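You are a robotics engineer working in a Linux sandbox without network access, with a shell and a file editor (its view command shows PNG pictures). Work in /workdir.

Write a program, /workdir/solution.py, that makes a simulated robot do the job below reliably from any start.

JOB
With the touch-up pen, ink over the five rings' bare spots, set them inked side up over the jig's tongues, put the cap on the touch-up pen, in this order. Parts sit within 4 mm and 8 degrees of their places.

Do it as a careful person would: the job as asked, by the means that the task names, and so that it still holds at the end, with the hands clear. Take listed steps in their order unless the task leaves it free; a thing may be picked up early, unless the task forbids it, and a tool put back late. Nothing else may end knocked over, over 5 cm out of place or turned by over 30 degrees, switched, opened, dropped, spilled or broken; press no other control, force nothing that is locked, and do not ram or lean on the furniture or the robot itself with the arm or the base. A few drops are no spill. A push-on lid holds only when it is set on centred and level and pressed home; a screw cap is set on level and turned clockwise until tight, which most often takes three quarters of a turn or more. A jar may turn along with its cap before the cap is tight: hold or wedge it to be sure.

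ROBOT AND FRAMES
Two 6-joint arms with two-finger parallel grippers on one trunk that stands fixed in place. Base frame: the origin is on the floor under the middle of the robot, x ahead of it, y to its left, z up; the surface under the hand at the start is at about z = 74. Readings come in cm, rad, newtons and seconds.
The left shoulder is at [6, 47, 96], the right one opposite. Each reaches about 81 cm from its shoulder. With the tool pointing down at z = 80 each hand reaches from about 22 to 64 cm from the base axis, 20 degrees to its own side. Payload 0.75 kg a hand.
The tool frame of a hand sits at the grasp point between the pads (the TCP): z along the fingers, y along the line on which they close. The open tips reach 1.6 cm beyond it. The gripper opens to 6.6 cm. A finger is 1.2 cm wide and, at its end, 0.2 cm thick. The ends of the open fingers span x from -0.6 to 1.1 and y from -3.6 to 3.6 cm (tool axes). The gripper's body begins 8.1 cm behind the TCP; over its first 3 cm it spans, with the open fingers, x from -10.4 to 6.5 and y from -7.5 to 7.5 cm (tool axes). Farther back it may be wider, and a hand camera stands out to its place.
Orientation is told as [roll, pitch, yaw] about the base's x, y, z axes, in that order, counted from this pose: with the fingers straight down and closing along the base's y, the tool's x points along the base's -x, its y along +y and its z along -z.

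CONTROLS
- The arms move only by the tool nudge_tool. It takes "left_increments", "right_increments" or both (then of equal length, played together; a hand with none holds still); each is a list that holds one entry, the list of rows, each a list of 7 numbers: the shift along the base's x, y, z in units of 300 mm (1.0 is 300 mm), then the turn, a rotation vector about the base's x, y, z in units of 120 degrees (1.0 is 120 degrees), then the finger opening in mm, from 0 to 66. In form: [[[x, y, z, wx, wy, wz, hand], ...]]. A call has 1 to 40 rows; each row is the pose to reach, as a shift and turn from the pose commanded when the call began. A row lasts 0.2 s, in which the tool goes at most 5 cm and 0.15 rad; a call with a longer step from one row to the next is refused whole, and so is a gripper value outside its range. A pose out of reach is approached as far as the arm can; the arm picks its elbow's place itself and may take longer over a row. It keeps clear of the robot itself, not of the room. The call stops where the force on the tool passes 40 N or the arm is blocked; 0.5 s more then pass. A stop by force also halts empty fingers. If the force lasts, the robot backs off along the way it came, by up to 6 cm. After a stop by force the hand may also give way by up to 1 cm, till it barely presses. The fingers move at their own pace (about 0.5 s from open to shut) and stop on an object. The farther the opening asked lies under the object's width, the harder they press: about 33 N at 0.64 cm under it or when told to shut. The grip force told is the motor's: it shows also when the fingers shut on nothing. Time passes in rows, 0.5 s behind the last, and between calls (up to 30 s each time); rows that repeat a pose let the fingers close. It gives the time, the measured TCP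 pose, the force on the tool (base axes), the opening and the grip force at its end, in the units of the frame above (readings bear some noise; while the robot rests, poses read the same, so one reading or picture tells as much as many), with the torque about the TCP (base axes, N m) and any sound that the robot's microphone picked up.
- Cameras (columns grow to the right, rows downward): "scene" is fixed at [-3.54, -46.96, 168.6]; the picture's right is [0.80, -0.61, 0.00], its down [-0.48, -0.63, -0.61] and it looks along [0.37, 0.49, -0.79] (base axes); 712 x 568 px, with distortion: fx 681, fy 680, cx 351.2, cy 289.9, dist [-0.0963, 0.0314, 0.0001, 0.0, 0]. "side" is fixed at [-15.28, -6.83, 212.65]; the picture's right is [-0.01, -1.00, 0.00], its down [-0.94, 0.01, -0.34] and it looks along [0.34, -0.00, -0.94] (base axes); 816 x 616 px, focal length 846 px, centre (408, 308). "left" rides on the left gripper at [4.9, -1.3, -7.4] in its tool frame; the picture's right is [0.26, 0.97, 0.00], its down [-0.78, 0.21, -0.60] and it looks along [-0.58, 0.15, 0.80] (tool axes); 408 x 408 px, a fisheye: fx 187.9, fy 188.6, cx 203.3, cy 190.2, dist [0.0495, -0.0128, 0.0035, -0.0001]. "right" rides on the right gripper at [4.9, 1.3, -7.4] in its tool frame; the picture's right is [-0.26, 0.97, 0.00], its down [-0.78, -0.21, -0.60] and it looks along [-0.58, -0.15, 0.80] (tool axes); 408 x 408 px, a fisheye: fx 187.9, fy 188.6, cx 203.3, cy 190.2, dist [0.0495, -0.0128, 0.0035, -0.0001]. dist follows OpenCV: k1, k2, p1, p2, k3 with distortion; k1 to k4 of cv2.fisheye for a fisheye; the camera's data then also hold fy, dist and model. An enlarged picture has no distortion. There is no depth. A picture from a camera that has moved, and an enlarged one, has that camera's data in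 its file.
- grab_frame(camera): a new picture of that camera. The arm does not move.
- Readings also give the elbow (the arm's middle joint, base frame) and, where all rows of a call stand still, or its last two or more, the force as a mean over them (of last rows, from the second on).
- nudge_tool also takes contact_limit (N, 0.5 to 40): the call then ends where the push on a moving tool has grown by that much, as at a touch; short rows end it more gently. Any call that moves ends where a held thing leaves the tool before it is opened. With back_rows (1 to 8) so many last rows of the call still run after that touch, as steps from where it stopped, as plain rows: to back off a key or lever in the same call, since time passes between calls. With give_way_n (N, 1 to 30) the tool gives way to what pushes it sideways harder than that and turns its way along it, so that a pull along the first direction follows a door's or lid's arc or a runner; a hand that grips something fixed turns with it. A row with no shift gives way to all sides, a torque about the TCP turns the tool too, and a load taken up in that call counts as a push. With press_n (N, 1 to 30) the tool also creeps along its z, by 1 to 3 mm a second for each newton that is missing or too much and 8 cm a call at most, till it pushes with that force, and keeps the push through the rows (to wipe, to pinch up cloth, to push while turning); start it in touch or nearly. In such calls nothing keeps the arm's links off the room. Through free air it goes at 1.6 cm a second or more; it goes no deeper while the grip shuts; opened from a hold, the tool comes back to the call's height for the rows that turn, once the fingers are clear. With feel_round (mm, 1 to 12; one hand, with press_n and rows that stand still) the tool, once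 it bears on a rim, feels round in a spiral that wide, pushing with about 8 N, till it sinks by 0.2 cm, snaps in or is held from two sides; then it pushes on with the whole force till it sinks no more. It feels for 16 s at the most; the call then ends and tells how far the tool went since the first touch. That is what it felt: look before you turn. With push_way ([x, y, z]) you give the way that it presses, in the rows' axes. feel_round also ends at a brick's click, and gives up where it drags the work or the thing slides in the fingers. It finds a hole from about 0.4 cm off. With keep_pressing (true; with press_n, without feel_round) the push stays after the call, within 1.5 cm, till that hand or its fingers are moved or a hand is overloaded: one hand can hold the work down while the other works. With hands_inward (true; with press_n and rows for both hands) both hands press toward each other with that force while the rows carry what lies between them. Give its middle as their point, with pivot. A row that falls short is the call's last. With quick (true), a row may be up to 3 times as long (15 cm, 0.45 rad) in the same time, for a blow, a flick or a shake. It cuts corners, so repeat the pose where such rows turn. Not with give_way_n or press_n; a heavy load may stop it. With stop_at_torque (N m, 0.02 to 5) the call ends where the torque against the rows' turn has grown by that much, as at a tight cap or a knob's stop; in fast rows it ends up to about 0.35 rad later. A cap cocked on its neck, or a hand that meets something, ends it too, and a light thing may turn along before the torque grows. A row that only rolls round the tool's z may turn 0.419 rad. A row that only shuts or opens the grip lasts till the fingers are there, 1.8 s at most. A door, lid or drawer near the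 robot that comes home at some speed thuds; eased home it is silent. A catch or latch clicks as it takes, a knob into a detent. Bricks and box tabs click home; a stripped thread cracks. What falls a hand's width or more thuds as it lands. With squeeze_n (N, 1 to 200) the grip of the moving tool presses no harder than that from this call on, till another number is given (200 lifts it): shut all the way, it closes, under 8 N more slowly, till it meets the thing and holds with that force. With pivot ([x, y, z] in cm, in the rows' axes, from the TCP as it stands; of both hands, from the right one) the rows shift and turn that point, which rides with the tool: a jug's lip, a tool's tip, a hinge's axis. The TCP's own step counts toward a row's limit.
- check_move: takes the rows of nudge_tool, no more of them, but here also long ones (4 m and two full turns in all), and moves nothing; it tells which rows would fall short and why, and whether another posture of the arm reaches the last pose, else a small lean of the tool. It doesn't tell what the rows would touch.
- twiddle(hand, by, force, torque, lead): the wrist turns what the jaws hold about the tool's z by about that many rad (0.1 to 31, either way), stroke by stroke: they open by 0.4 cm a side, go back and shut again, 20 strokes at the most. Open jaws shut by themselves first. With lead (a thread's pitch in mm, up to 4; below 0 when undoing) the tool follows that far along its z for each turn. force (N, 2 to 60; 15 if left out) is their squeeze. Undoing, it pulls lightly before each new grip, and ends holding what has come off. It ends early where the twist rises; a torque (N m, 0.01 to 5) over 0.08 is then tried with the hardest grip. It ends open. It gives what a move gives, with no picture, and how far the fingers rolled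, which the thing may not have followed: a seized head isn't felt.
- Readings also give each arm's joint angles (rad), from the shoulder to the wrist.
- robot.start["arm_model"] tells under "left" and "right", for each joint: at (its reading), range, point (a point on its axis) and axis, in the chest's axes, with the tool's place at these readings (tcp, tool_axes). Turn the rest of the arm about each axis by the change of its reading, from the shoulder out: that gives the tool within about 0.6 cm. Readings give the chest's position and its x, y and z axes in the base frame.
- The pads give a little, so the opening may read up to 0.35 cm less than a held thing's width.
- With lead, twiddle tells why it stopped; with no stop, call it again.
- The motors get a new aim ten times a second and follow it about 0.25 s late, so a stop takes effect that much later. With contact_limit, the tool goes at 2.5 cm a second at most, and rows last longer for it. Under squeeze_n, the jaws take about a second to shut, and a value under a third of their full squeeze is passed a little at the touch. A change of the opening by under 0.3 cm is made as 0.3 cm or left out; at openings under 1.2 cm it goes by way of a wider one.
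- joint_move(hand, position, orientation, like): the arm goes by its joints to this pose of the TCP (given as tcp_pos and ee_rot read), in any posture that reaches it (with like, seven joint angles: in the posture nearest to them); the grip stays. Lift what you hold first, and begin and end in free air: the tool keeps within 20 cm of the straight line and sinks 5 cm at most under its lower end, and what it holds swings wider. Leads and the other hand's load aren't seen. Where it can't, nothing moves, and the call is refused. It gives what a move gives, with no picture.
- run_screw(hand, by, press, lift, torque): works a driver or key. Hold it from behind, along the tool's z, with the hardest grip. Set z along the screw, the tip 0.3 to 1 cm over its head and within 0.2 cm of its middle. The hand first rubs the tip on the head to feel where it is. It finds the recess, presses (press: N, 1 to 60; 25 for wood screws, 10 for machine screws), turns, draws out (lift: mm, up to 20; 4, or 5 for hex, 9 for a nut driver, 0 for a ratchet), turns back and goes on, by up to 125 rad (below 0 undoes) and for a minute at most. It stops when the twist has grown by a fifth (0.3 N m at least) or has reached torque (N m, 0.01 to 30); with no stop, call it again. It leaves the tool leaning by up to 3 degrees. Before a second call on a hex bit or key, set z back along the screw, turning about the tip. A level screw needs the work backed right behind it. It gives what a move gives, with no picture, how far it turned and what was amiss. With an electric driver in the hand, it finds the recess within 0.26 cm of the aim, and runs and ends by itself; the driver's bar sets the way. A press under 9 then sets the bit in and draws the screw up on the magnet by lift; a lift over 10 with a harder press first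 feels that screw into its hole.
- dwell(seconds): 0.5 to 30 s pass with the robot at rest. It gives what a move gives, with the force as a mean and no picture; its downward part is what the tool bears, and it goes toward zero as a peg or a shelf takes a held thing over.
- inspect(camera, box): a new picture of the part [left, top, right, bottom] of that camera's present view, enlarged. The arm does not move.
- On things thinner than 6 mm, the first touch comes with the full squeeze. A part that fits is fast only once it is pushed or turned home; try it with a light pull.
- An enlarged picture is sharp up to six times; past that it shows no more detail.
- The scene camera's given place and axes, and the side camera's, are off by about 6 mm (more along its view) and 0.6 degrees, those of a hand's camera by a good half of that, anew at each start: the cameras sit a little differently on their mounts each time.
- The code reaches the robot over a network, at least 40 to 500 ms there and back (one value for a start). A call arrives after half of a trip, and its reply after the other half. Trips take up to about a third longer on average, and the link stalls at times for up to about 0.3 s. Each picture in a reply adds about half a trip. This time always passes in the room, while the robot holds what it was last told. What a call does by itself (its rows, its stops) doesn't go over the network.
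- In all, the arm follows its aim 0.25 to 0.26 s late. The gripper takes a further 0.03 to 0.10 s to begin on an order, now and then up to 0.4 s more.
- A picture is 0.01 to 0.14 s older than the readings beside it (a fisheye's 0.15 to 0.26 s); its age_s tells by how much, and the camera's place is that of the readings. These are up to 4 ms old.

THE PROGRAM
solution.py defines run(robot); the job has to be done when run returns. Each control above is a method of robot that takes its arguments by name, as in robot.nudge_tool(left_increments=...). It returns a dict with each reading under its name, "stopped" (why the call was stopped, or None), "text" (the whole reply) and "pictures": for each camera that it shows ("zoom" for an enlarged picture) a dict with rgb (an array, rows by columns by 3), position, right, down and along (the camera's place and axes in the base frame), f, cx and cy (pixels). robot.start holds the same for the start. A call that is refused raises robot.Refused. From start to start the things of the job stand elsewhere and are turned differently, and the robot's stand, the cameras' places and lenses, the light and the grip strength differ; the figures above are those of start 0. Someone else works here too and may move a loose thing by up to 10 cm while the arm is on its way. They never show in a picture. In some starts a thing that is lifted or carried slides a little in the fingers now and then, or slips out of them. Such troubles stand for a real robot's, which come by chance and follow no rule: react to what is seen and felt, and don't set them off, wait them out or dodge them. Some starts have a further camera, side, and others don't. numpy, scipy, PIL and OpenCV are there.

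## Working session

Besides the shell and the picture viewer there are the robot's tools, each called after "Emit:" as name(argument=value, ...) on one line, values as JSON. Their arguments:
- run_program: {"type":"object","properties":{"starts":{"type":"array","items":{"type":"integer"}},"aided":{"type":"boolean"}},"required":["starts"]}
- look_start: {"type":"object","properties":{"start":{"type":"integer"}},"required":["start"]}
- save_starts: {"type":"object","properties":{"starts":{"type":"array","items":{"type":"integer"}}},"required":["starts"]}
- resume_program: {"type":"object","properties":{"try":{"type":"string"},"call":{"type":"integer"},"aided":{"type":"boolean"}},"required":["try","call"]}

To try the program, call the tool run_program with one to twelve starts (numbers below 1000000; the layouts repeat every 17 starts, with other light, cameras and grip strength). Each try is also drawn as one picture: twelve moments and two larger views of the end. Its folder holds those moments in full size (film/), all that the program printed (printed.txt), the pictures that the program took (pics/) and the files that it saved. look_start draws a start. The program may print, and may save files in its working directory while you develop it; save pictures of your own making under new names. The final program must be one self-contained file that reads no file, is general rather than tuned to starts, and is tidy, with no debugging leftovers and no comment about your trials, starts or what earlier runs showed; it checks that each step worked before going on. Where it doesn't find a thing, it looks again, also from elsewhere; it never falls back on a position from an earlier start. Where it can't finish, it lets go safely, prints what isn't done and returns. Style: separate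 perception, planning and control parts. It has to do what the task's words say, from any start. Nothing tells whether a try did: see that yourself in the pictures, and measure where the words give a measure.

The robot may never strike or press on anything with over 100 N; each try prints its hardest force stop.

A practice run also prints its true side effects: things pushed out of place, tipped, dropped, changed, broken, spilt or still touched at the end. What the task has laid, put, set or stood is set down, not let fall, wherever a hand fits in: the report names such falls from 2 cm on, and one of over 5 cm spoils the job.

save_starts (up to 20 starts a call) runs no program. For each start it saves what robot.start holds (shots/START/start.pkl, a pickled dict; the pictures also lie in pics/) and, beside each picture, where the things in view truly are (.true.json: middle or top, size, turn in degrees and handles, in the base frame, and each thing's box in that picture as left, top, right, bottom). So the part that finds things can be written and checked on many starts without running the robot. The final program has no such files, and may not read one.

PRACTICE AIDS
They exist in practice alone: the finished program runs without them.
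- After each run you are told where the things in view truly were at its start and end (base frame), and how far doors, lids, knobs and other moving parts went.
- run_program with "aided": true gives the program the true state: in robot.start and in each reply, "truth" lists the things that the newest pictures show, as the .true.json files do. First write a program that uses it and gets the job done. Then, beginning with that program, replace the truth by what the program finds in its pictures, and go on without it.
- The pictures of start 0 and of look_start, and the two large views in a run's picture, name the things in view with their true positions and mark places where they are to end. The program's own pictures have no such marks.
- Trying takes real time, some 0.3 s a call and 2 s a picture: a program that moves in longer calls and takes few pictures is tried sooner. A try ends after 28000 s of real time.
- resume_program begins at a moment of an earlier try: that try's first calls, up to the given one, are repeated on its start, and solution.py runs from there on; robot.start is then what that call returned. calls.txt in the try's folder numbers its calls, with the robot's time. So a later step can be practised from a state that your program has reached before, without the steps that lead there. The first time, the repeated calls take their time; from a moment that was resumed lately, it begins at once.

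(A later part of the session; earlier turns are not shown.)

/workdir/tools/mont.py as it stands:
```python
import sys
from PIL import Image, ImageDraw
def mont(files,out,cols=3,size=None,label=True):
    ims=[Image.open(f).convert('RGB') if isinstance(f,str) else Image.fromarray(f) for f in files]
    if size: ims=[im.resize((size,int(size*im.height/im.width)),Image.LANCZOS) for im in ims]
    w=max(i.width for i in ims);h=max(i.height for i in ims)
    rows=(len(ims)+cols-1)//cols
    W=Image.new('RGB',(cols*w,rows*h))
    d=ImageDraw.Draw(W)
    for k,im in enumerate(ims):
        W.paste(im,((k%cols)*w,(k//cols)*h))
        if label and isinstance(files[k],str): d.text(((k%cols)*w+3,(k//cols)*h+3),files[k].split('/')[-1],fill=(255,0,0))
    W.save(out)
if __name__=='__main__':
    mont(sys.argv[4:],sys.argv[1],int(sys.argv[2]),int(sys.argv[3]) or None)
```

```bash
cd /workdir; cat src/d_control.py; cat tools/dev.py
```

```text
from c_planning import *  # DEV


# ======================================================================================
# Control
# ======================================================================================

def note(*a): open('notes.txt','a').write(' '.join(str(x) for x in a)+'\n')  # DEV
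class Trouble(Exception):
    """A step did not work."""


class Arm:
    """One arm: friction-compensated moves, the gripper and the hand camera."""

    OPEN = 66.0
    COUNT = 0.0015
    PECKS = np.array([rot_z(2.4 * k) @ (0.075 * np.sqrt(k), 0, 0) for k in range(12)])

    def __init__(self, robot, hand, room):
        start = robot.start
        self.robot, self.hand = robot, hand
        self.chain = Chain(start["arm_model"][hand], np.array(start["chest position"], float))
        self.heard = ""
        self.note(start)
        self.lens = start["pictures"][hand]
        self.model = Calibration(self.chain, inverse(self.read_pose) @ given_camera(self.lens))
        self.commanded, self.aim = self.read_pose, self.q
        self.heading = np.zeros(6)
        self.lag_error = np.zeros(6)
        self.opening = self.OPEN
        self.planner = Planner(room, self.model)
        self.side = 1 if hand == "left" else -1
        self.load = None
        self.parked = self.calibrated = False

    def note(self, reply):
        def get(name):
            return np.array(reply[f"{self.hand}_{name}"], float)

        self.reply = reply  # DEV
        self.q, self.pictured = self.chain.angles(get("joint angles")), None
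        self.width = float(get("gripper_width"))
        self.force = get("wrist_force")
        self.heard += str(reply.get("heard", ""))
        axes = Rotation.from_euler("xyz", get("ee_rot")).as_matrix() @ tool_axes(0, 0)
        self.read_pose = pose(get("tcp_pos"), axes)

    def note_creep(self, picture):
        """Follow the joints' creep from picture to picture; these tell a pose but no angles."""
        now = self.chain.solve(given_camera(picture) @ inverse(self.model.given_mount))
        if now is not None and self.pictured is not None:
            self.q = self.q + wrap(now - self.pictured)
        self.pictured = now

    @property
    def tool(self):
        return self.model.tool(self.q)

    def lag(self, q, heading):
        """Reading minus command of each joint after a move in the given directions."""
        wrist = self.chain.links(q)[1]
        stretch = np.linalg.norm((wrist - self.chain.shoulder)[:2]) / 60
        rising = np.array([-2.5, 7 * stretch, -1, -0.5, -4.5, -4])
        falling = np.array([2.5, 15 + 35 * stretch, 12, 4, 5.5, 3])
        return (rising + falling + heading * (rising - falling)) / 2000 + self.lag_error

    def send(self, aims, **options):
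        """Play joint aims as rows; raises Trouble if the arm is stopped on the way."""
        poses, last, self.parked = [], self.aim, False
        for aim in aims:
            step = difference(self.chain.forward(aim), self.chain.forward(last))
            count = int(max(np.linalg.norm(step[:3]) / 4.4, np.linalg.norm(step[3:]) / 0.13)) + 1
            poses += [self.chain.forward(q) for q in np.linspace(last, aim, count + 1)[1:]]
            last = aim
        while poses:
            steps = [difference(p, self.commanded) for p in poses[:40]]
            steps = list(itertools.takewhile(lambda s: np.linalg.norm(s[3:]) < 2.0, steps))
            rows = [[*(s[:3] / 30).tolist(), *(s[3:] / np.radians(120)).tolist(), self.opening]
                    for s in steps]
            try:
                reply = self.robot.nudge_tool(**{f"{self.hand}_increments": [rows]}, **options)
            except self.robot.Refused as refusal:
                self.aim = self.chain.solve(self.commanded)
                raise Trouble(f"a move of the {self.hand} arm was refused: {refusal}") from None
            self.note(reply)
            if np.linalg.norm(self.force)>22: note('  FORCE',self.hand,self.force,reply['time_s'],np.round(self.q,2),self.tool[:3,3],len(rows))  # DEV
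            if reply["stopped"]:
                self.commanded, self.aim, self.heading = self.read_pose, self.q, np.zeros(6)
                raise Trouble(f"the {self.hand} arm was stopped: {reply['stopped']}")
            self.commanded, poses = poses[len(rows) - 1], poses[len(rows):]
        self.aim = last

    def follow(self, path, learn=True, hold=0, **options):
        """Move so that the joints read the path's angles, one entry a row."""
        aims, start = [], self.q
        anchor, heading = self.q, self.heading
        lag = np.where(heading == 0, self.lag(self.q, 0), self.q - self.aim)
        for q in path:
            moving = np.abs(q - anchor) > 0.8 * self.COUNT
            turned = moving & (np.sign(q - anchor) != heading)
            heading = np.where(moving, np.sign(q - anchor), heading)
            far = np.abs(q - start) > 0.06
            lag = np.where(turned | (far & moving), self.lag(q, heading), lag)
            anchor = np.where(moving, q, anchor)
            aim = q - lag
            aim[2] = max(aim[2], self.chain.bend + 0.08)
            aims.append(aim)
        self.send(aims + aims[-1:] * hold, **options)
        self.heading = heading
        if learn:
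            moved = (self.q - start) * heading > 1.5 * self.COUNT
            stuck = (path[-1] - self.q) * heading > self.COUNT
            error = np.clip(self.q - self.aim - self.lag(self.q, heading), -0.02, 0.02)
            self.lag_error += 0.7 * error * (moved | stuck)

    def angles_for(self, tool):
        q = self.model.solve(tool)
        if q is None:
            raise Trouble(f"a pose is out of the {self.hand} arm's reach")
        return q

    def glide(self, waypoints, pace=3.0, **options):
        """Move by joints through the waypoints, easing in and out; pace is in cm a row."""
        points = np.array([self.q] + list(waypoints))
        lengths = np.abs(np.diff(points, axis=0) * LEVERS).max(1) + 1e-6
        marks = np.r_[0, np.cumsum(lengths)]
        count = int(np.ceil(marks[-1] / pace))
        speed = np.minimum(np.minimum(np.arange(count + 2), np.arange(count + 2)[::-1]) + 1, 3)
        gone = np.cumsum(speed) / speed.sum() * marks[-1]
        self.follow(np.stack([np.interp(gone, marks, column) for column in points.T], 1), **options)

    def line(self, tool, pace=1.5, **options):
        """Move the tool in a straight line."""
        now = self.tool
        step = difference(tool, now)
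        count = int(np.linalg.norm(step[:3])) + 1
        self.glide([self.angles_for(nudged(now, step * k / count)) for k in range(1, count + 1)],
                   pace, **options)

    def travel(self, tool):
        """Go to a pose by a way that keeps clear of everything known."""
        way = None if tool is None else self.planner.route(self.q, self.angles_for(tool), 10 * self.width, self.load)
        if way is None:
            raise Trouble(f"the {self.hand} arm has no clear way")
        self.glide(way, hold=1)

    def rise(self):
        """Go up till the fingers and their load are clear, and inward if the reach asks for it."""
        height = self.planner.headroom(self.tool, self.load)
        q = self.planner.lifted(self.tool, self.tool[2, 3] + height)
        if height > 0.2 and q is not None:
            self.line(self.model.tool(q), 0.9)

    def park(self):
        if not self.parked:
            self.travel(pose((29, 52 * self.side, 104), tool_axes(0.2 * self.side, 0)))
            self.parked = True

    def inch(self, point, shift, twist=0.0, upright=False):
        """Move a point of the tool frame by a few mm, and turn the tool a little about the vertical.

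        The elbow rests, unless the tool is to sink without tilting, and the shoulder rises only if
        the shift does: their dead bands are wide. A joint that turns round crosses most of its
        dead band at once.
        """
        here = self.tool @ pose(point)
        slopes = np.stack([difference(self.model.tool(self.q + 1e-4 * e) @ pose(point), here) for e in np.eye(6)], 1) / 1e-4
        sinking = np.linalg.solve(slopes, np.eye(6)[2] * shift[2]) if upright else np.zeros(6)
        for ease, axes in (([0.5, 1, 0, 1, 1, 0], 3), ([0.5, 0, 0, 1, 1, 0], 2)):
            step = sinking + ease * (np.linalg.pinv(slopes[:axes] * ease) @ (shift - slopes[:3] @ sinking)[:axes])
            if step[1] >= 0 or shift[2] > 0:
                break
        if twist:
            step[5] = (twist - slopes[5] @ step) / slopes[5, 5]
        step /= max(1, np.abs(step).max() / 0.04)
        heading = np.where(np.abs(step) > 0.3 * self.COUNT, np.sign(step), self.heading)
        band = self.lag(self.q, -1) - self.lag(self.q, 1)
        self.send([self.aim + step + 0.35 * band * (heading - self.heading)])
        self.heading = heading

    def settle(self, tool, tolerance=0.06, point=(0, 0, 0), height=0.15, twist=0.02, tries=14):
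        """Correct until a point of the tool frame is where the given tool pose puts it."""
        for _ in range(tries):
            miss = apply(tool, point) - apply(self.tool, point)
            askew = difference(tool, self.tool)[3:]
            miss[2] *= abs(miss[2]) > height
            if np.linalg.norm(miss) > 0.6 or np.linalg.norm(askew) > 0.04:
                goal = self.angles_for(tool)
                self.follow([np.where(np.abs(goal - self.q) > 2 * self.COUNT, goal, self.q)])
            elif np.linalg.norm(miss) > tolerance or abs(askew[2]) > twist:
                self.inch(point, 0.7 * miss, 0.7 * askew[2] * (abs(askew[2]) > twist / 2))
            else:
                return True
        return False

    def lower(self, point, goal, firm, step=0.12, upright=False):
        """Lower a point of the tool frame toward a goal, steering it; True if firm newtons hold it up first.

        The force is counted from what the joints' friction reads while the tool sinks freely.
        """
        t0=self.tool  # DEV
        free = [self.force[2] if self.heading[1] > 0 else self.force[2] + 5]
        for _ in range(60):
            before = apply(self.tool, point)
            miss = goal - before
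            if miss[2] > -0.03:
                return False
            depth = np.clip(-miss[2], 0.06, step)
            self.inch(point, np.r_[0.6 * miss[:2] * (np.linalg.norm(miss[:2]) > 0.04), -depth], upright=upright)
            push = self.force[2] - max(np.median(free[-7:]), 1.0)
            note('      low',np.round(10*(apply(self.tool,point)-goal),1),self.force[2],np.round(np.degrees(difference(self.tool,t0)[3:]),1))  # DEV
            if before[2] - apply(self.tool, point)[2] > 0.6 * depth and push < 2 * firm:
                free.append(self.force[2])
            elif push > firm:
                break
        return True

    def ease(self):
        """Take the push off what the tool bears on, without lifting it."""
        self.inch(Fingers.TIPS, 0.05 * UP)

    def pinch(self, tool, width, squeeze):
        """Set the fingertips on the table as the given pose has them, and shut them on something so wide."""
        tips, opening = apply(tool, Fingers.TIPS), self.opening
        self.settle(raised(tool, 0.7), 0.12, Fingers.TIPS, 0.3, 0.04)
        self.lower(Fingers.TIPS, tips - 0.4 * UP, 2.0)
        note('  pinch',np.round(10*(apply(self.tool,Fingers.TIPS)-tips),1),self.force)  # DEV
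        if apply(self.tool, Fingers.TIPS)[2] > tips[2] + 0.35:
            raise Trouble("the fingers did not get down to the table")
        self.ease()
        note('  eased',np.round(10*(apply(self.tool,Fingers.TIPS)-tips),1),self.force)  # DEV
        self.grip(0, 5, squeeze_n=squeeze)
        if abs(self.width - width) > 0.55:
            self.grip(opening)
            raise Trouble("the fingers did not get hold")

    def insert(self, tool, point, slack):
        """Sink a point of the tool frame to within slack of where the given tool pose puts it.

        Where an edge holds it up, it lifts and tries again a little aside. False if none of that helps.
        """
        for aside in self.PECKS:
            aim = shifted(tool, aside)
            left = apply(self.tool, point)[2] - apply(tool, point)[2]
            if aside.any():
                self.line(raised(aim, left + 0.5))
            self.lower(point, apply(aim, point) - min(slack, 0.3) * UP, 3.0, 0.14, True)
            note('  peck',np.round(10*(apply(self.tool,point)-apply(tool,point)),1),self.force)  # DEV
            if apply(self.tool, point)[2] < apply(tool, point)[2] + slack:
                return True
        return False

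    def press(self, force):
        """Push straight down until something snaps in or the force is read; then ease off.

        It steers against the joints' give.
        """
        goal, rest = self.tool, self.aim
        for _ in range(30):
            snapped = "snap" in self.heard
            step = 0.8 * difference(goal, self.tool)
            step[2] = -0.12
            self.send([self.aim + self.angles_for(nudged(self.tool, step)) - self.q] * 3)
            note('   press',np.round(10*difference(self.tool,goal)*[1,1,1,5.7,5.7,5.7],1),self.force,self.heard)  # DEV
            if snapped or self.force[2] > force:
                break
        self.send(np.linspace(self.aim, rest, 6)[1:])

    def grip(self, opening, rows=3, **options):
        self.opening = float(np.clip(opening, 0, self.OPEN))
        self.send([self.aim] * rows, **options)

    def view_of(self, picture):
        return View(picture, self.q, self.tool, self.model.mount, self.width)

    def look(self, points=None, margin=6):
        """A new picture: the whole view, or one enlarged round the given points."""
        if points is None:
            reply = self.robot.grab_frame(camera=self.hand)
            picture = reply["pictures"][self.hand]
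        else:
            pixels = self.view_of(self.lens).project(points)
            size = self.lens["rgb"].shape[0]
            half = np.clip(np.ptp(pixels, axis=0).max() / 2 + margin, 30, size / 2 - 1)
            middle = np.clip((pixels.min(0) + pixels.max(0)) / 2, half, size - half)
            box = [int(round(v)) for v in (*(middle - half), *(middle + half))]
            reply = self.robot.inspect(camera=self.hand, box=box)
            picture = reply["pictures"]["zoom"]
        self.note_creep(picture)
        self.last_truth = reply.get("truth")  # DEV
        return self.view_of(picture)
"""dev helpers on top of src"""
import sys,pickle; sys.path[:0]=['/workdir/src','/workdir/tools']
from e_job import *
import d_control
from PIL import Image
np.set_printoptions(precision=2,suppress=True,linewidth=170)
D=np.radians
LOG=[]
def keep(v,tag,**kw):
    LOG.append(dict(tag=tag,view=pack(v),**kw)); return v
def pack(v):
    d=dict(v.__dict__); d['rgb']=v.rgb.astype(np.uint8); d.pop('grey'); return d
def unpack(d):
    v=View.__new__(View); v.__dict__.update(d); v.__dict__.pop('eye',None); v.mount=inverse(v.tool)@v.camera; v.rgb=d['rgb'].astype(np.float32); v.grey=v.rgb.mean(2); return v
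def save(**kw): pickle.dump(dict(log=LOG,**kw),open('log.pkl','wb'))
def load(run):
    d=pickle.load(open(f'/workdir/runs/{run}/log.pkl','rb'))
    for e in d['log']: e['view']=unpack(e['view'])
    return d
def truth(r,name): return [t for t in r['truth'] if t['name']==name]
def draw(v,pts=None,scale=1.5,gamma=1,pts2=None,mask=False,text=None):
    im=np.clip(255*(v.rgb/255)**gamma,0,255).astype(np.uint8)
    if mask: im[v.clear==0]=im[v.clear==0]*[1,.5,.5]+[0,0,60]
    im=cv2.resize(im,None,fx=scale,fy=scale,interpolation=cv2.INTER_CUBIC)
    for P,c in((pts,(255,0,0)),(pts2,(0,255,0))):
        if P is not None and len(P):
            for u in np.clip(v.project(np.atleast_2d(P)),-999,999): cv2.circle(im,(int(u[0]*scale*16-8),int(u[1]*scale*16-8)),14,c,-1,cv2.LINE_AA,4)
    if text: cv2.putText(im,text,(4,14),0,.45,(255,0,255),1,cv2.LINE_AA)
    return im
def cube(c,h): return np.array(c)+np.array(list(itertools.product((-1,1),repeat=3)))*h
def aim_cam(arm,eye,yaw,tilt):
    T=pose((0,0,0),tool_axes(yaw,tilt)); return shifted(T,np.array(eye)-(T@arm.model.mount)[:3,3])
def calibrate(arm,jig):
    s=1 if arm.hand=='left' else -1
    for yaw,tilt,back,h,dy in ((20,10,16,28,4),(55,20,16,26,8),(-10,20,16,24,10),(10,35,14,20,6),(35,5,8,26,10),(85,12,8,25,12),(-30,10,10,28,14),(45,35,12,17,0),(20,15,10,18,12),(60,25,14,20,-4)):
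        yaw=-s*D(yaw); c=jig[:3,3]+[0,s*dy,0]
        for k in range(14):
            T=aim_cam(arm,c-np.array([np.cos(yaw),np.sin(yaw),0])*back+[-k*.5,s*k*1.5,h],yaw,D(tilt)); q=arm.model.solve(T)
            if q is not None and q[2]>.55 and q[4]>.35 and T[0,3]<jig[0,3]+2: break
        else: print('no view'); continue
        arm.glide([q],hold=1); v=keep(arm.look(),'cal',hand=arm.hand)
        first=len(arm.model.sightings)<3
        f=Jig.fit(v,jig,np.r_[[3]*3,[.1]*3] if first else np.r_[[.4]*3,[.015]*3],(20,14,10,6,4,2.5,2) if first else (8,4,2.5,2))
        if f.score>.7: arm.model.learn_jig(arm.q,f.pose,f.covariance)
def dump_arms(*arms,name='arms.pkl',**kw):
    out=[]
    for a in arms: d=dict(a.__dict__); d.pop('robot'); d.pop('reply',None); out.append(d)
    pickle.dump((out,kw),open(name,'wb'))
def load_arms(robot,run):
    out,kw=pickle.load(open(f'/workdir/runs/{run}/arms.pkl','rb')); A=[]
    for d in out: a=Arm.__new__(Arm); a.__dict__.update(d); a.robot=robot; A.append(a)
    return A,kw
def triangulate(obs):
    A=np.zeros((3,3));b=np.zeros(3)
    for v,uv in obs:
        r=v.rays(np.array(uv,float)); M=np.eye(3)-np.outer(r,r); A+=M; b+=M@v.eye
    X=np.linalg.solve(A,b); return X,[np.round(v.project(X)-uv,1) for v,uv in obs]

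import traceback,time,builtins
NOTES=[]
def note(*a):
    open('notes.txt','a').write(' '.join(str(x) for x in a)+'\n')
_look=Arm.look
def look(self,*a,**k):
    v=_look(self,*a,**k); f=sys._getframe(1); names=[]
    while f and len(names)<3: names.append(f.f_code.co_name); f=f.f_back
    keep(v,'/'.join(names[::-1]),hand=self.hand,truth=self.last_truth,t=self.reply.get('time_s')); return v
Arm.look=look
def dump_job(job,name='job.pkl'):
    rs=[(a.robot,a.reply) for a in job.arms]
    for a in job.arms: a.robot=None; a.reply={}
    pickle.dump(job,open(name,'wb'))
    for a,r in zip(job.arms,rs): a.robot,a.reply=r
def load_job(robot,run,name='job.pkl'):
    job=pickle.load(open(f'/workdir/runs/{run}/{name}','rb'))
    for a in job.arms:
        a.robot=robot; a.pictured=None; a.heard=''
        if a.lag_error.ndim==2: a.lag_error=a.lag_error.mean(0)
    if 'pen_stands' in job.room.__dict__:
        job.room.pen_foot=Holder.HOLE; job.pen=PenWork(job.room,job.lookout,job.arms[1])
    for a in job.arms: a.reply={}
    return job
def ring_truth(ts): return [flat_pose(*t['centre'][:2],D(t['yaw']+90))@pose((-.2,0,0)) for t in ts if t['name']=='coated ring']

from mont import mont
IMS=[]
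def trace(self,v,ring,area):
    g=np.stack(np.meshgrid(np.linspace(-.5,.5,80),np.linspace(.5,-.5,80),[0]),-1)[:,:,0]+ring.spot
    im=np.clip(v.warp(v.rgb,apply(ring.pose,g))*1.3,0,255).astype(np.uint8)
    cv2.putText(im,'%d %.1f'%(ring.tongue,100*area),(2,10),0,.35,(255,0,255),1,cv2.LINE_AA); IMS.append(im)
    note('ring',ring.tongue,'area %.2f'%(100*area),'t',self.arm.reply['time_s'])
PenWork.trace=trace
def runner(go):
    def run(robot):
        try: go(robot)
        finally:
            save(start=robot.start)
            if IMS: mont(IMS,'m.png',12)
    return run

JOBS=[]
def log(self,step):
    arm=max(self.arms,key=lambda a:a.reply.get('time_s',0))
    note('STEP',step[0].__name__,*[r.tongue for r in step[1:]],'t',arm.reply.get('time_s'),'look',len(LOG))
    JOBS[:]=[self]
    if step[0].__name__!='survey' and not os.path.exists('survey.pkl'): dump_job(self,'survey.pkl')
import os
Job.log=log
```

```bash
cd /workdir; cat src/c_planning.py
```

```text
from b_perception import *  # DEV


# ======================================================================================
# Planning
# ======================================================================================

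@dataclass(eq=False)
class Part:
    """What is known of one ring. It counts as inked when a later look has confirmed the first."""
    pose: np.ndarray
    spot: np.ndarray = None
    tongue: int = None
    lost: bool = False
    staged: bool = False
    clean_looks: int = 0
    seated: bool = False
    troubles: int = 0
    failed_grips: list = field(default_factory=list)

    @property
    def inked(self):
        return self.clean_looks >= 2


@dataclass(eq=False)
class Room:
    """What is known of the things on the table.

    A pen that stands in the holder has a foot, its nib's place in the holder's frame; one that
    lies on the table has a place.
    """
    jig: np.ndarray = None
    holder: np.ndarray = None
    pen_foot: np.ndarray = field(default_factory=Holder.HOLE.copy)
    pen_place: np.ndarray = None
    rings: list = field(default_factory=list)

    def seat(self, tongue):
        return self.jig @ pose(Jig.TONGUES[tongue] + Jig.REST * UP)

    def open_table(self, place):
        """Whether a loose thing can lie there, and not just seem to in a picture of what stands behind."""
        x, y, _ = apply(inverse(self.jig), place[:3, 3])
        on_jig = abs(x) < Jig.HALF[0] and abs(y) < Jig.HALF[1]
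        return not on_jig and -56 < y < 54 and x < (18 if abs(y) > Jig.HALF[1] else 9)

    def boxes(self):
        """Obstacles as (name, frame, low corner, high corner)."""
        base = np.eye(4)
        boxes = [("table", base, (0, -200, 0), (200, 200, TABLE)),
                 ("platform", base, (-30, -66, 0), (17.5, 66, 84))]
        if self.holder is None:
            boxes.append(("unseen", base, (0, -200, 0), (200, 200, TABLE + Pen.LENGTH + 2)))
        else:
            boxes += [("holder", self.holder, *block) for block in Holder.BLOCKS]
            boxes.append(("holder", self.holder, Holder.SOCKET - (1, 1, 0), Holder.SOCKET + (1, 1, 4.2)))
            if self.pen_foot is not None:
                boxes.append(("pen", self.holder, self.pen_foot - (1.4, 1.4, 0), self.pen_foot + (1.4, 1.4, 14.5)))
        if self.pen_place is not None:
            boxes.append(("pen", self.pen_place, (-0.9, -0.9, 0), (0.9, 0.9, Pen.LENGTH)))
        if self.jig is None:
            return boxes + [("behind", base, (56, -200, 0), (200, 200, 102))]
        row = np.array([1.0, Jig.TONGUES[0, 1] + Jig.SHOULDER[1], Jig.TOP[2]])
        boxes += [("jig", self.jig, (*-Jig.HALF, 0), (*Jig.HALF, Jig.HEIGHT)),
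                  ("jig", self.jig, row * (-1, -1, 0), row),
                  ("behind", self.jig @ pose((5.5, 0, 0), rot_y(0.34)), (0, -26, 0), (20, 35, 29)),
                  ("behind", self.jig, (14, -200, 0), (200, 200, 9)),
                  ("behind", self.jig, (-60, 54, 0), (200, 200, 18))]
        return boxes + [(ring, ring.pose, Ring.CORNERS[0], Ring.CORNERS[-1]) for ring in self.rings]


def body_points():
    """Points on the surfaces of the gripper's rail, slides, core and two camera brackets."""
    points = []
    for low, high in (((-2.4, -7.6, -11.2), (2.4, 7.6, -7.6)), ((-2.4, -6.4, -7.6), (3.2, 6.4, -6.2)),
                      ((-4.0, -3.8, -20.0), (4.0, 3.8, -8.0)), ((-11.3, -2.5, -15.0), (-4.0, 2.5, -8.4)),
                      ((4.0, -2.8, -10.0), (6.5, 2.8, -7.0))):
        lines = [np.linspace(a, b, int((b - a) / 2.6) + 2) for a, b in zip(low, high)]
        grid = np.stack(np.meshgrid(*lines, indexing="ij"), -1)
        shell = np.ones(grid.shape[:3], bool)
        shell[1:-1, 1:-1, 1:-1] = False
        points.append(grid[shell])
    return np.concatenate(points)


def finger_points(opening):
    slices = np.stack([finger_corners(opening, side).reshape(3, 4, 3) for side in (-1, 1)], 1)
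    return np.concatenate([np.linspace(slices[0], slices[1], 6), slices[2:]]).reshape(-1, 3)


def ring_points(grip):
    return apply(grip, [(x, y, 0) for x in (-1.6, 0.15, 1.9) for y in (-2.7, -0.9, 0.9, 2.7)])


def pen_points(grip):
    return apply(grip, [(x, y, z) for x, y in box_corners((-0.5, -0.5), (0.5, 0.5)) for z in range(-1, 15, 2)])


def pen_pose(point, grip, heading, lean=0.0):
    """The tool pose that has the nib's end at a point and the pen leaning so far from upright."""
    axes = tool_axes(heading, Pen.lean(grip) + lean)
    return pose(point - axes @ grip[:3, 3], axes)


def lying_grip(lean, slide):
    """A grip on a pen that lies on the table, with the fingertips just down on the table."""
    tips = [(x, 0, Fingers.REACH) for x in (Fingers.BACK, Fingers.FRONT)]
    return Pen.in_fingers(lean, slide, apply(inverse(Pen.in_fingers(lean, slide)), tips)[:, 0].max() - Pen.RADIUS)


def ring_grips():
    """Ways to hold a ring, as (cost, the ring's pose in the tool frame, the opening to come in with)."""
    grips = []
    for quarter, degrees in itertools.product(range(4), (-12, 0, 15, 28, 38, 47)):
        axes = tool_axes(quarter * np.pi / 2, np.radians(degrees))
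        bite = Fingers.TIPS + (np.clip(degrees / 20, -1, 1) * 0.45, 0, 0)
        lowest = min((axes @ (x, 0, Fingers.REACH))[2] for x in (Fingers.BACK, Fingers.FRONT))
        position = np.r_[(0.165 if quarter % 2 else 0.1, 0) - (axes @ bite)[:2], -lowest]
        cost = ((degrees - 5) / 32)**2 + (0 if quarter % 2 else 0.3)
        grips.append((cost, inverse(pose(position, axes)), 52.0 if quarter % 2 else 66.0))
    return grips


HEADINGS = np.radians(np.arange(-180, 180, 12))


class Planner:
    """Chooses tool poses and ways between them for one arm."""

    BODY = body_points()
    GRIPS = ring_grips()

    def __init__(self, room, model):
        self.room, self.model = room, model

    def strain(self, tool):
        """How awkward a pose is for the arm; infinite if it can't be held safely."""
        q = self.model.solve(tool)
        if q is None:
            return np.inf
        low, high = self.model.chain.limits.T
        if np.any((q < low + 0.04) | (q > high - 0.04)) or q[2] < 0.42 or q[4] < 0.25 or abs(q[3]) > 1.9:
            return np.inf
        terms = np.array([max(q[1] - high[1] + 0.16, 0) / 0.08, max(0.85 - q[2], q[2] - 2.3, 0) / 0.3,
                          q[3] / 2, max(0.6 - q[4], 0) / 0.25, q[5] / 3])
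        return terms @ terms

    def gauge(self, opening, load=None, touching=()):
        """A function that tells each obstacle's spare distance from the arm at given angles.

        Fingers and load may touch what is named in touching. The robot's own platform counts
        where the motors read it, since the robot keeps clear of it by their readings.
        """
        boxes = [box for box in self.room.boxes() if not (box[0] == "pen" and "pen" in touching)]
        names = [box[0] for box in boxes]
        frames, low, high = (np.array([box[k] for box in boxes], float) for k in (1, 2, 3))
        fine = finger_points(opening / 10) if load is None else np.r_[finger_points(opening / 10), load]
        hand = np.r_[fine, self.BODY]
        pads = np.tile(np.r_[[0.25] * len(fine), [0.9] * len(self.BODY), [5.0] * 9], (len(boxes), 1))
        pads[[name in touching for name in names], :len(fine)] = -np.inf
        platform = names.index("platform")

        def spare(q):
            elbow, wrist, tool = self.model.chain.links(q + self.model.values[:6])
            frames[platform] = pose(self.model.values[6:9], rot_z(self.model.values[0]))
            points = np.r_[apply(tool, hand), np.linspace(elbow, wrist, 9)] + self.model.values[6:9]
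            local = (points - frames[:, None, :3, 3]) @ frames[:, :3, :3]
            out = np.maximum(low[:, None] - local, local - high[:, None])
            return (np.linalg.norm(np.maximum(out, 0), axis=2) + np.minimum(out.max(2), 0) - pads).min(1)

        return spare, np.array([name == "behind" for name in names])

    def crowding(self, tool, gauge):
        """Cost of being near things; what stands behind the jig is only roughly known."""
        spare, rough = gauge
        room = spare(self.model.solve(tool))
        if room[~rough].min() < 0:
            return np.inf
        return 0.6 * np.maximum(1.2 - room[~rough], 0).max() + 0.8 * np.maximum(1 - room[rough], 0).max()

    def choose(self, options, opening, load=None, touching=()):
        """Of the options (cost, tool poses that must all be possible), the best and its whole cost."""
        gauge = self.gauge(opening, load, touching)
        rough = [cost + max(self.strain(tool) for tool in tools) for cost, tools in options]
        best, choice = np.inf, None
        for k in np.argsort(rough):
            if rough[k] >= best:
                break
            cost = rough[k] + max(self.crowding(tool, gauge) for tool in options[k][1])
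            if cost < best:
                best, choice = cost, options[k][1]
        return best, choice

    def lifted(self, tool, height):
        """Joint angles for the tool at no less than a height, drawn in if the reach asks for it."""
        inward = unit((self.model.chain.shoulder - tool[:3, 3]) * (1, 1, 0))
        for step in range(8):
            q = self.model.solve(shifted(raised(tool, max(height - tool[2, 3], 0)), step * inward))
            if q is not None and q[2] > 0.4 and abs(q[3]) < 2.0:
                return q
        return None

    def headroom(self, tool, load):
        """How far the tool has to rise for its fingers and load to be over what stands near."""
        room, top = self.room, Jig.TOP[2]
        if room.holder is None or room.pen_foot is not None and distance(tool, room.holder @ pose(room.pen_foot)) < 5:
            top = Pen.LENGTH + 2
        elif distance(tool, room.holder) < 9:
            top = Holder.HIGH
        lowest = apply(tool, finger_points(6.6) if load is None else np.r_[finger_points(6.6), load])[:, 2].min()
        return max(TABLE + top + 1 - lowest, 0)

    def route(self, start, goal, opening, load=None):
        """Joint waypoints to the goal: the lowest way that keeps clear, or else the clearest."""
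        spare, _ = self.gauge(opening, load)
        needed = np.minimum(np.minimum(spare(start), spare(goal)) - 0.3, 2.2)
        tools = [self.model.tool(q) for q in (start, goal)]
        top = max(tool[2, 3] for tool in tools)
        ways = [[goal]]
        for height in top + np.array([0, 3, 6, 10, 15, 20, 26]):
            ends = [self.lifted(tool, height) for tool in tools]
            if height < 115 and all(q is not None for q in ends):
                middle = self.model.tool(np.mean(ends, axis=0))
                inward = unit((self.model.chain.shoulder - middle[:3, 3]) * (1, 1, 0))
                bend = self.lifted(shifted(middle, 8 * inward), height)
                ways += [[*ends, goal]] + ([] if bend is None else [[ends[0], bend, ends[1], goal]])
        best, choice = -np.inf, None
        for way in ways:
            samples = [q for a, b in zip([start] + way, way)
                       for q in np.linspace(a, b, int(np.abs((b - a) * LEVERS).max() / 1.5) + 2)]
            margin = min((spare(q) - needed).min() for q in samples)
            if margin >= 0:
                return way
            if margin > best:
                best, choice = margin, way
        return choice if best > -1.5 else None

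    def overlook(self, target, heading, tilt, back, height):
        """The possible tool pose nearest to one whose camera stands so far back and above a target."""
        axes = tool_axes(heading, tilt)
        eye = target + rot_z(heading) @ (-back, 0, height)
        inward = unit((self.model.chain.shoulder - eye) * (1, 1, 0))
        options = [(0.3 * abs(step) + 0.3 * rise, [pose(eye + step * inward + rise * UP - axes @ self.model.mount[:3, 3], axes)])
                   for step in np.arange(-4, 22, 2) for rise in (0, 3, 6, 10)]
        _, tools = self.choose(options, 66.0)
        return tools and tools[0]

    def viewpoint(self, target, away, opening, load=None, slant=0.0):
        """Cost and tool pose for looking at a point from about that far and that slant from above."""
        ahead = -0.1 if load is None else 0.2
        options = []
        for yaw, tilt, far in itertools.product(HEADINGS, np.radians([0, 15, 30, 45]), away * np.array([1, 1.3, 1.7])):
            axes = tool_axes(yaw, tilt)
            local = self.model.mount[:3, 3] + far * np.array([np.sin(ahead), 0, np.cos(ahead)])
            cost = ((tilt - ahead - slant) / 0.5)**2 + 2 * (far / away - 1)
            options.append((cost, [pose(target - axes @ local, axes)]))
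        cost, tools = self.choose(options, opening, load)
        return cost, tools and tools[0]

    def nib_on(self, ring, grip):
        """Cost and tool pose that stand the pen, held with this grip, on a ring's place."""
        options = []
        for yaw, lean in itertools.product(HEADINGS, np.radians([0, 4])):
            tool = pen_pose(ring[:3, 3] + Ring.THICK * UP, grip, yaw, lean)
            options.append(((lean / 0.06)**2, [tool, raised(tool, 3.0), shifted(tool, rot_z(yaw) @ (2.5, 0, 2))]))
        cost, tools = self.choose(options, 12.0, pen_points(grip), ("table", *self.room.rings))
        return cost, tools and tools[0]

    def pen_heading(self, grip, feet, liked=None):
        """Cost and heading, from the holder's, with which the pen can go in and out at these feet."""
        options, holder = [], self.room.holder
        for yaw in HEADINGS if liked is None else liked + HEADINGS:
            tools = [pen_pose(apply(holder, foot), grip, yaw_of(holder) + yaw) for foot in feet]
            cost = 0 if liked is None else (wrap(yaw - liked) / 0.2)**2
            options.append((cost, tools + [raised(tool, 8.5) for tool in tools] + [tools[0] @ pose((0, 0, -8))]))
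        cost, tools = self.choose(options, 44.0, None, ("pen",))
        return cost, tools and wrap(np.arctan2(-tools[0][0, 1], tools[0][1, 1]) - yaw_of(holder))

    def pen_at(self, place, grip, held=False):
        """Cost of having a lying pen at a place with this grip; a held one has to fit there, too."""
        tool = place @ inverse(grip)
        return self.choose([(0, [tool, raised(tool, 3.0)])], 30.0, pen_points(grip) if held else None, ("table", "pen"))[0]

    def ring_at(self, place, grip, opening, touching, leans=(0,)):
        """Cost and tool pose that have a ring, held with this grip, at a place."""
        options = []
        axis = unit(np.cross(UP, self.model.chain.shoulder - place[:3, 3]))
        for lean in np.radians(leans):
            tool = nudged(place, np.r_[0, 0, 0, lean * axis]) @ inverse(grip)
            options.append(((lean / 0.08)**2, [tool, raised(tool, 3.0)]))
        cost, tools = self.choose(options, opening, None, touching)
        return cost, tools and tools[0]

    def ring_costs(self, place, touching, leans=(0,)):
        """The cost of each grip on a ring at a place."""
        return np.array([cost / 2 + self.ring_at(place, grip, opening, touching, leans)[0]
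                         for cost, grip, opening in self.GRIPS])


def stroke_over(points, outward):
    """The two ends of a pen stroke along a bare patch; it runs outward, where the nib lightens."""
    middle = points.mean(0)
    along = np.r_[np.linalg.eigh(np.cov(points[:, :2].T))[1][:, 1], 0]
    along *= np.sign(along @ outward) or 1
    reach = (points - middle) @ along
    return middle + along * min(reach.min() + 0.12, 0), middle + along * max(reach.max() - 0.06, 0.04)


def free_places(room, ring):
    """Level poses on the open table before the jig, with a cost for being near other things."""
    places = []
    for x, y in itertools.product(np.arange(-8.5, -36, -3.4), range(-45, 46, 3)):
        place = room.jig @ pose((x, y, 0))
        gap = min([distance(place, other.pose) for other in room.rings if other is not ring and not other.seated]
                  + [distance(place, room.holder) - 4.5])
        if place[0, 3] > 25 and abs(place[1, 3]) < 33 and gap > 6.8:
            cost = 0.3 * max(10 - gap, 0) + 0.25 * max(30 - place[0, 3], 0)
            places += [(cost, place @ pose(axes=rot_z(k * np.pi / 4))) for k in range(8)]
    return places


def pen_places(near, slope=0.0):
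    """Poses for laying the pen down, nearest first."""
    places = [Pen.lying(x - 7 * np.cos(yaw), y - 7 * np.sin(yaw), yaw, slope)
              for x in range(30, 52, 4) for y in range(-42, 10, 4) for yaw in np.radians(np.arange(0, 360, 30))]
    return sorted(places, key=lambda place: distance(place, near))


def plan_rescue(room, planner):
    """How to take up the lying pen: a grip, and a better place to lay it in, or None if it can go home."""
    def best(grips, place, held, count=1):
        costs = [(cost + planner.pen_at(place, grip, held), cost, grip) for cost, grip in grips]
        return sorted(costs, key=lambda entry: entry[0])[:count]

    homing, others = [], []
    for degrees, slide in itertools.product((56, 63, 70), (8.4, 7.5, 9.3)):
        grip = lying_grip(np.radians(degrees), slide)
        homing.append((planner.pen_heading(grip, [Holder.HOLE + UP])[0] + (degrees - 56) / 7 + abs(slide - 8.4), grip))
    for flip, degrees, slide in itertools.product((0, np.pi), (56, 66, 78, 90, 105, 120, 135), (5.5, 7, 8.4, 10, 11.5)):
        others.append((abs(degrees - 95) / 30 + abs(slide - 7.5) / 3, pose(axes=rot_z(flip)) @ lying_grip(np.radians(degrees), slide)))
    (cost, _, grip), = best(homing, room.pen_place, False)
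    plans = [(cost, grip, None)]
    carrying = [(cost, grip) for cost, _, grip in best(others, room.pen_place, False, 4) if cost < np.inf]
    for place in pen_places(room.pen_place) if carrying and cost > 2 * DETOUR else ():
        (onward, _, _), = best(homing[:4:3], place, True)
        if onward < DETOUR + min(cost for cost, _ in homing):
            (cost, _, grip), = best(carrying, place, True)
            plans += [(cost + onward + 2 * DETOUR, grip, place)] * int(cost < np.inf)
        if len(plans) > 20:
            break
    cost, grip, place = min(plans, key=lambda plan: plan[0])
    return (grip, place) if cost < np.inf else None


def plan_carry(room, planners, ring, pen_planner=None):
    """The next carry of a ring, as (planner, grip number, place or None for its tongue).

    Without pen_planner the ring goes straight to its tongue if one grip suits both places; else
    it goes to a place from which it can. With pen_planner that place is one that the pen reaches.
    """
    shunned = 2.0 * np.bincount(ring.failed_grips, minlength=len(Planner.GRIPS)) if ring.failed_grips else 0
    here = [p.ring_costs(ring.pose, ("table", ring)) + shunned for p in planners]
    seat = [p.ring_costs(room.seat(ring.tongue), ("jig",), SEAT_LEANS) for p in planners]
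    plans = []
    if pen_planner is None:
        plans = [(a[k] + b[k], p, k, None) for p, a, b in zip(planners, here, seat) for k in range(len(a))]

    def cheapest(costs, place):
        """Rough best (cost, planner, grip number) for handling the ring at a place as well."""
        return min(((c[k] + p.strain(place @ inverse(p.GRIPS[k][1])), p, k) for p, c in zip(planners, costs)
                    for k in np.argsort(c)[:5] if c[k] < np.inf), key=lambda e: e[0], default=(np.inf, None, None))

    if min((plan[0] for plan in plans), default=np.inf) > DETOUR:
        rough = []
        for crowded, place in free_places(room, ring):
            first, second = cheapest(here, place), cheapest(seat, place)
            onward = second[0]
            if pen_planner:
                stretch = np.linalg.norm((place[:3, 3] - pen_planner.model.chain.shoulder)[:2])
                onward = min(onward, DETOUR + 4) / 2 + max(stretch - 56, 0) / 2
            rough.append((crowded + first[0] + onward + distance(place, ring.pose) / 60, first, second, place))
        rough = sorted((entry for entry in rough if entry[0] < np.inf), key=lambda entry: entry[0])
        for cost, (_, planner, k), (_, next_planner, next_k), place in rough:
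            cost += planner.ring_at(place, *planner.GRIPS[k][1:], ("table", ring))[0]
            if pen_planner:
                cost += 3 * pen_planner.nib_on(place, PEN_GRIP)[0]
            else:
                cost += next_planner.ring_at(place, *planner.GRIPS[next_k][1:], ("table", ring))[0]
            if cost < np.inf:
                plans.append((cost + DETOUR, planner, k, place))
            if sum(plan[3] is not None for plan in plans) >= 12:
                break
    best = min(plans, key=lambda plan: plan[0], default=(np.inf,))
    return best[1:] if best[0] < np.inf else None


SEAT_LEANS = (0, 3, 6, 9)
DETOUR = 4.0
PEN_GRIP = Pen.in_fingers(np.radians(30), 8.4)
```

Emit:
resume_program(try="039_start2", call=83, aided=true)

```text
start 2: the program ran to its end; ended at 302 s after 122 calls; force stops 0; side effects: none; picture: runs/040_start2/film.png
truly, at the start (base frame, cm): touch-up pen middle [46.7, -18.8, 81.7], turned -72.0 degrees; drying jig middle [48.4, 14.0, 75.5], turned -90.0 degrees; coated ring middle [40.5, 16.0, 74.2], turned 164.0 degrees; coated ring middle [38.7, 2.5, 74.2], turned -115.0 degrees; coated ring middle [31.6, -15.1, 74.2], turned 29.0 degrees; coated ring middle [30.7, 24.1, 74.2], turned -61.0 degrees; coated ring middle [27.2, -4.2, 74.2], turned -124.0 degrees; pen cap middle [44.9, -12.8, 76.5], turned -72.0 degrees; pen holder middle [45.8, -15.6, 77.3], turned -72.0 degrees; drying leaflet middle [72.5, 8.8, 87.3], turned -94.0 degrees
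truly, at the end (base frame, cm): touch-up pen middle [46.9, -18.6, 81.7], turned 43.0 degrees; drying jig middle [48.4, 14.0, 75.5], turned -90.0 degrees; coated ring middle [40.5, 16.0, 74.2], turned 164.0 degrees; coated ring middle [38.7, 2.5, 74.2], turned -115.0 degrees; coated ring middle [31.6, -15.1, 74.2], turned 29.0 degrees; coated ring middle [30.7, 24.1, 74.2], turned -61.0 degrees; coated ring middle [27.2, -4.2, 74.2], turned -124.0 degrees; pen holder middle [45.7, -15.7, 77.3], turned -74.0 degrees; pen cap middle [44.9, -12.9, 76.5], turned -74.0 degrees; lot basket middle [74.6, -28.0, 77.5], turned -86.0 degrees; ring bundle middle [44.6, -54.0, 76.1], turned -75.0 degrees; drying leaflet middle [72.5, 8.8, 87.3], turned -94.0 degrees; tray left inner wall middle [42.6, -66.7, 74.1], turned to 0.0 degrees (shut 90.0, open 0.0)
truly, parts that move: tray left inner wall turns from 90 (shut) to 0 (open) degrees: 0 at the start, 0 to 0 on the way, 0 at the end; tray left front ear turns from 90 (shut) to 0 (open) degrees: 0 at the start, 0 to 0 on the way, 0 at the end; tray left wall top turns from 90 (shut) to 0 (open) degrees: 0 at the start, 0 to 0 on the way, 0 at the end; tray left outer wall turns from 90 (shut) to 0 (open) degrees: 0 at the start, 0 to 0 on the way, 0 at the end; tray left back ear turns from 90 (shut) to 0 (open) degrees: 0 at the start, 0 to 0 on the way, 0 at the end
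```

```bash
cd /workdir; cat runs/040_start2/printed.txt | tail -20; grep -vE '^\s+low' runs/040_start2/notes.txt | tail -40
```

```text
STEP find_again t None look 0
  lying pen [(np.float32(0.62), array([ 36.8 , -29.65]))]
  lying pen []
  lying pen [(np.float32(0.63), array([ 36.67, -29.64]))]
  lying pen []
  lying pen [(np.float32(0.63), array([ 36.67, -29.64]))]
  lying pen [(np.float32(0.58), array([ 36.71, -29.78]))]
STEP take_up t 190.1 look 9
  rescue -104.99999999999999 [-1.14  0.    7.  ] [[  0.5   -0.87   0.  ]
 [ 34.5  -27.94  74.6 ]]
  pinch [ 0.2 -0.3 -0.4] [ 0.9 -1.2  6.6]
  eased [-0.3 -0.3 -0.3] [ 0.8 -0.2  1. ]
STEP find_again t 221.4 look 9
  lying pen [(np.float32(0.84), array([ 34.5 , -28.08]))]
  lying pen [(np.float32(0.85), array([ 34.34, -28.19]))]
STEP take_up t 233.4 look 12
  rescue 55.99999999999997 [-0.86  0.    8.4 ] None
  pinch [ 0.2 -0.5  1.4] [-4.1 -3.6  6.8]
  eased [ 0.8 -0.1  1.6] [-1.8 -0.3 -0.2]
STEP put_back t 249.2 look 12
  put_back foot [3.  0.  0.6] [0. 0. 0.]
  pen 0.96 lean 55.3 [-0.78  0.    8.14] w 1.07
  holder 1.00 57 [-0.8 -2.8  0.6  0.   0.  -0.3]
  pen 0.96 lean 55.2 [-0.77  0.01  8.14] w 1.07
  holder 1.00 61 [-0.3  0.   0.3  0.  -0.  -0. ]
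  peck [-1.6 -0.1  0.6] [-2.6 -2.6  4.7]
  holder 0.96 92 [ 0.7 -0.6  0.6 -0.  -0.  -0.1]
STEP stage 2 t 301.8 look 17
```

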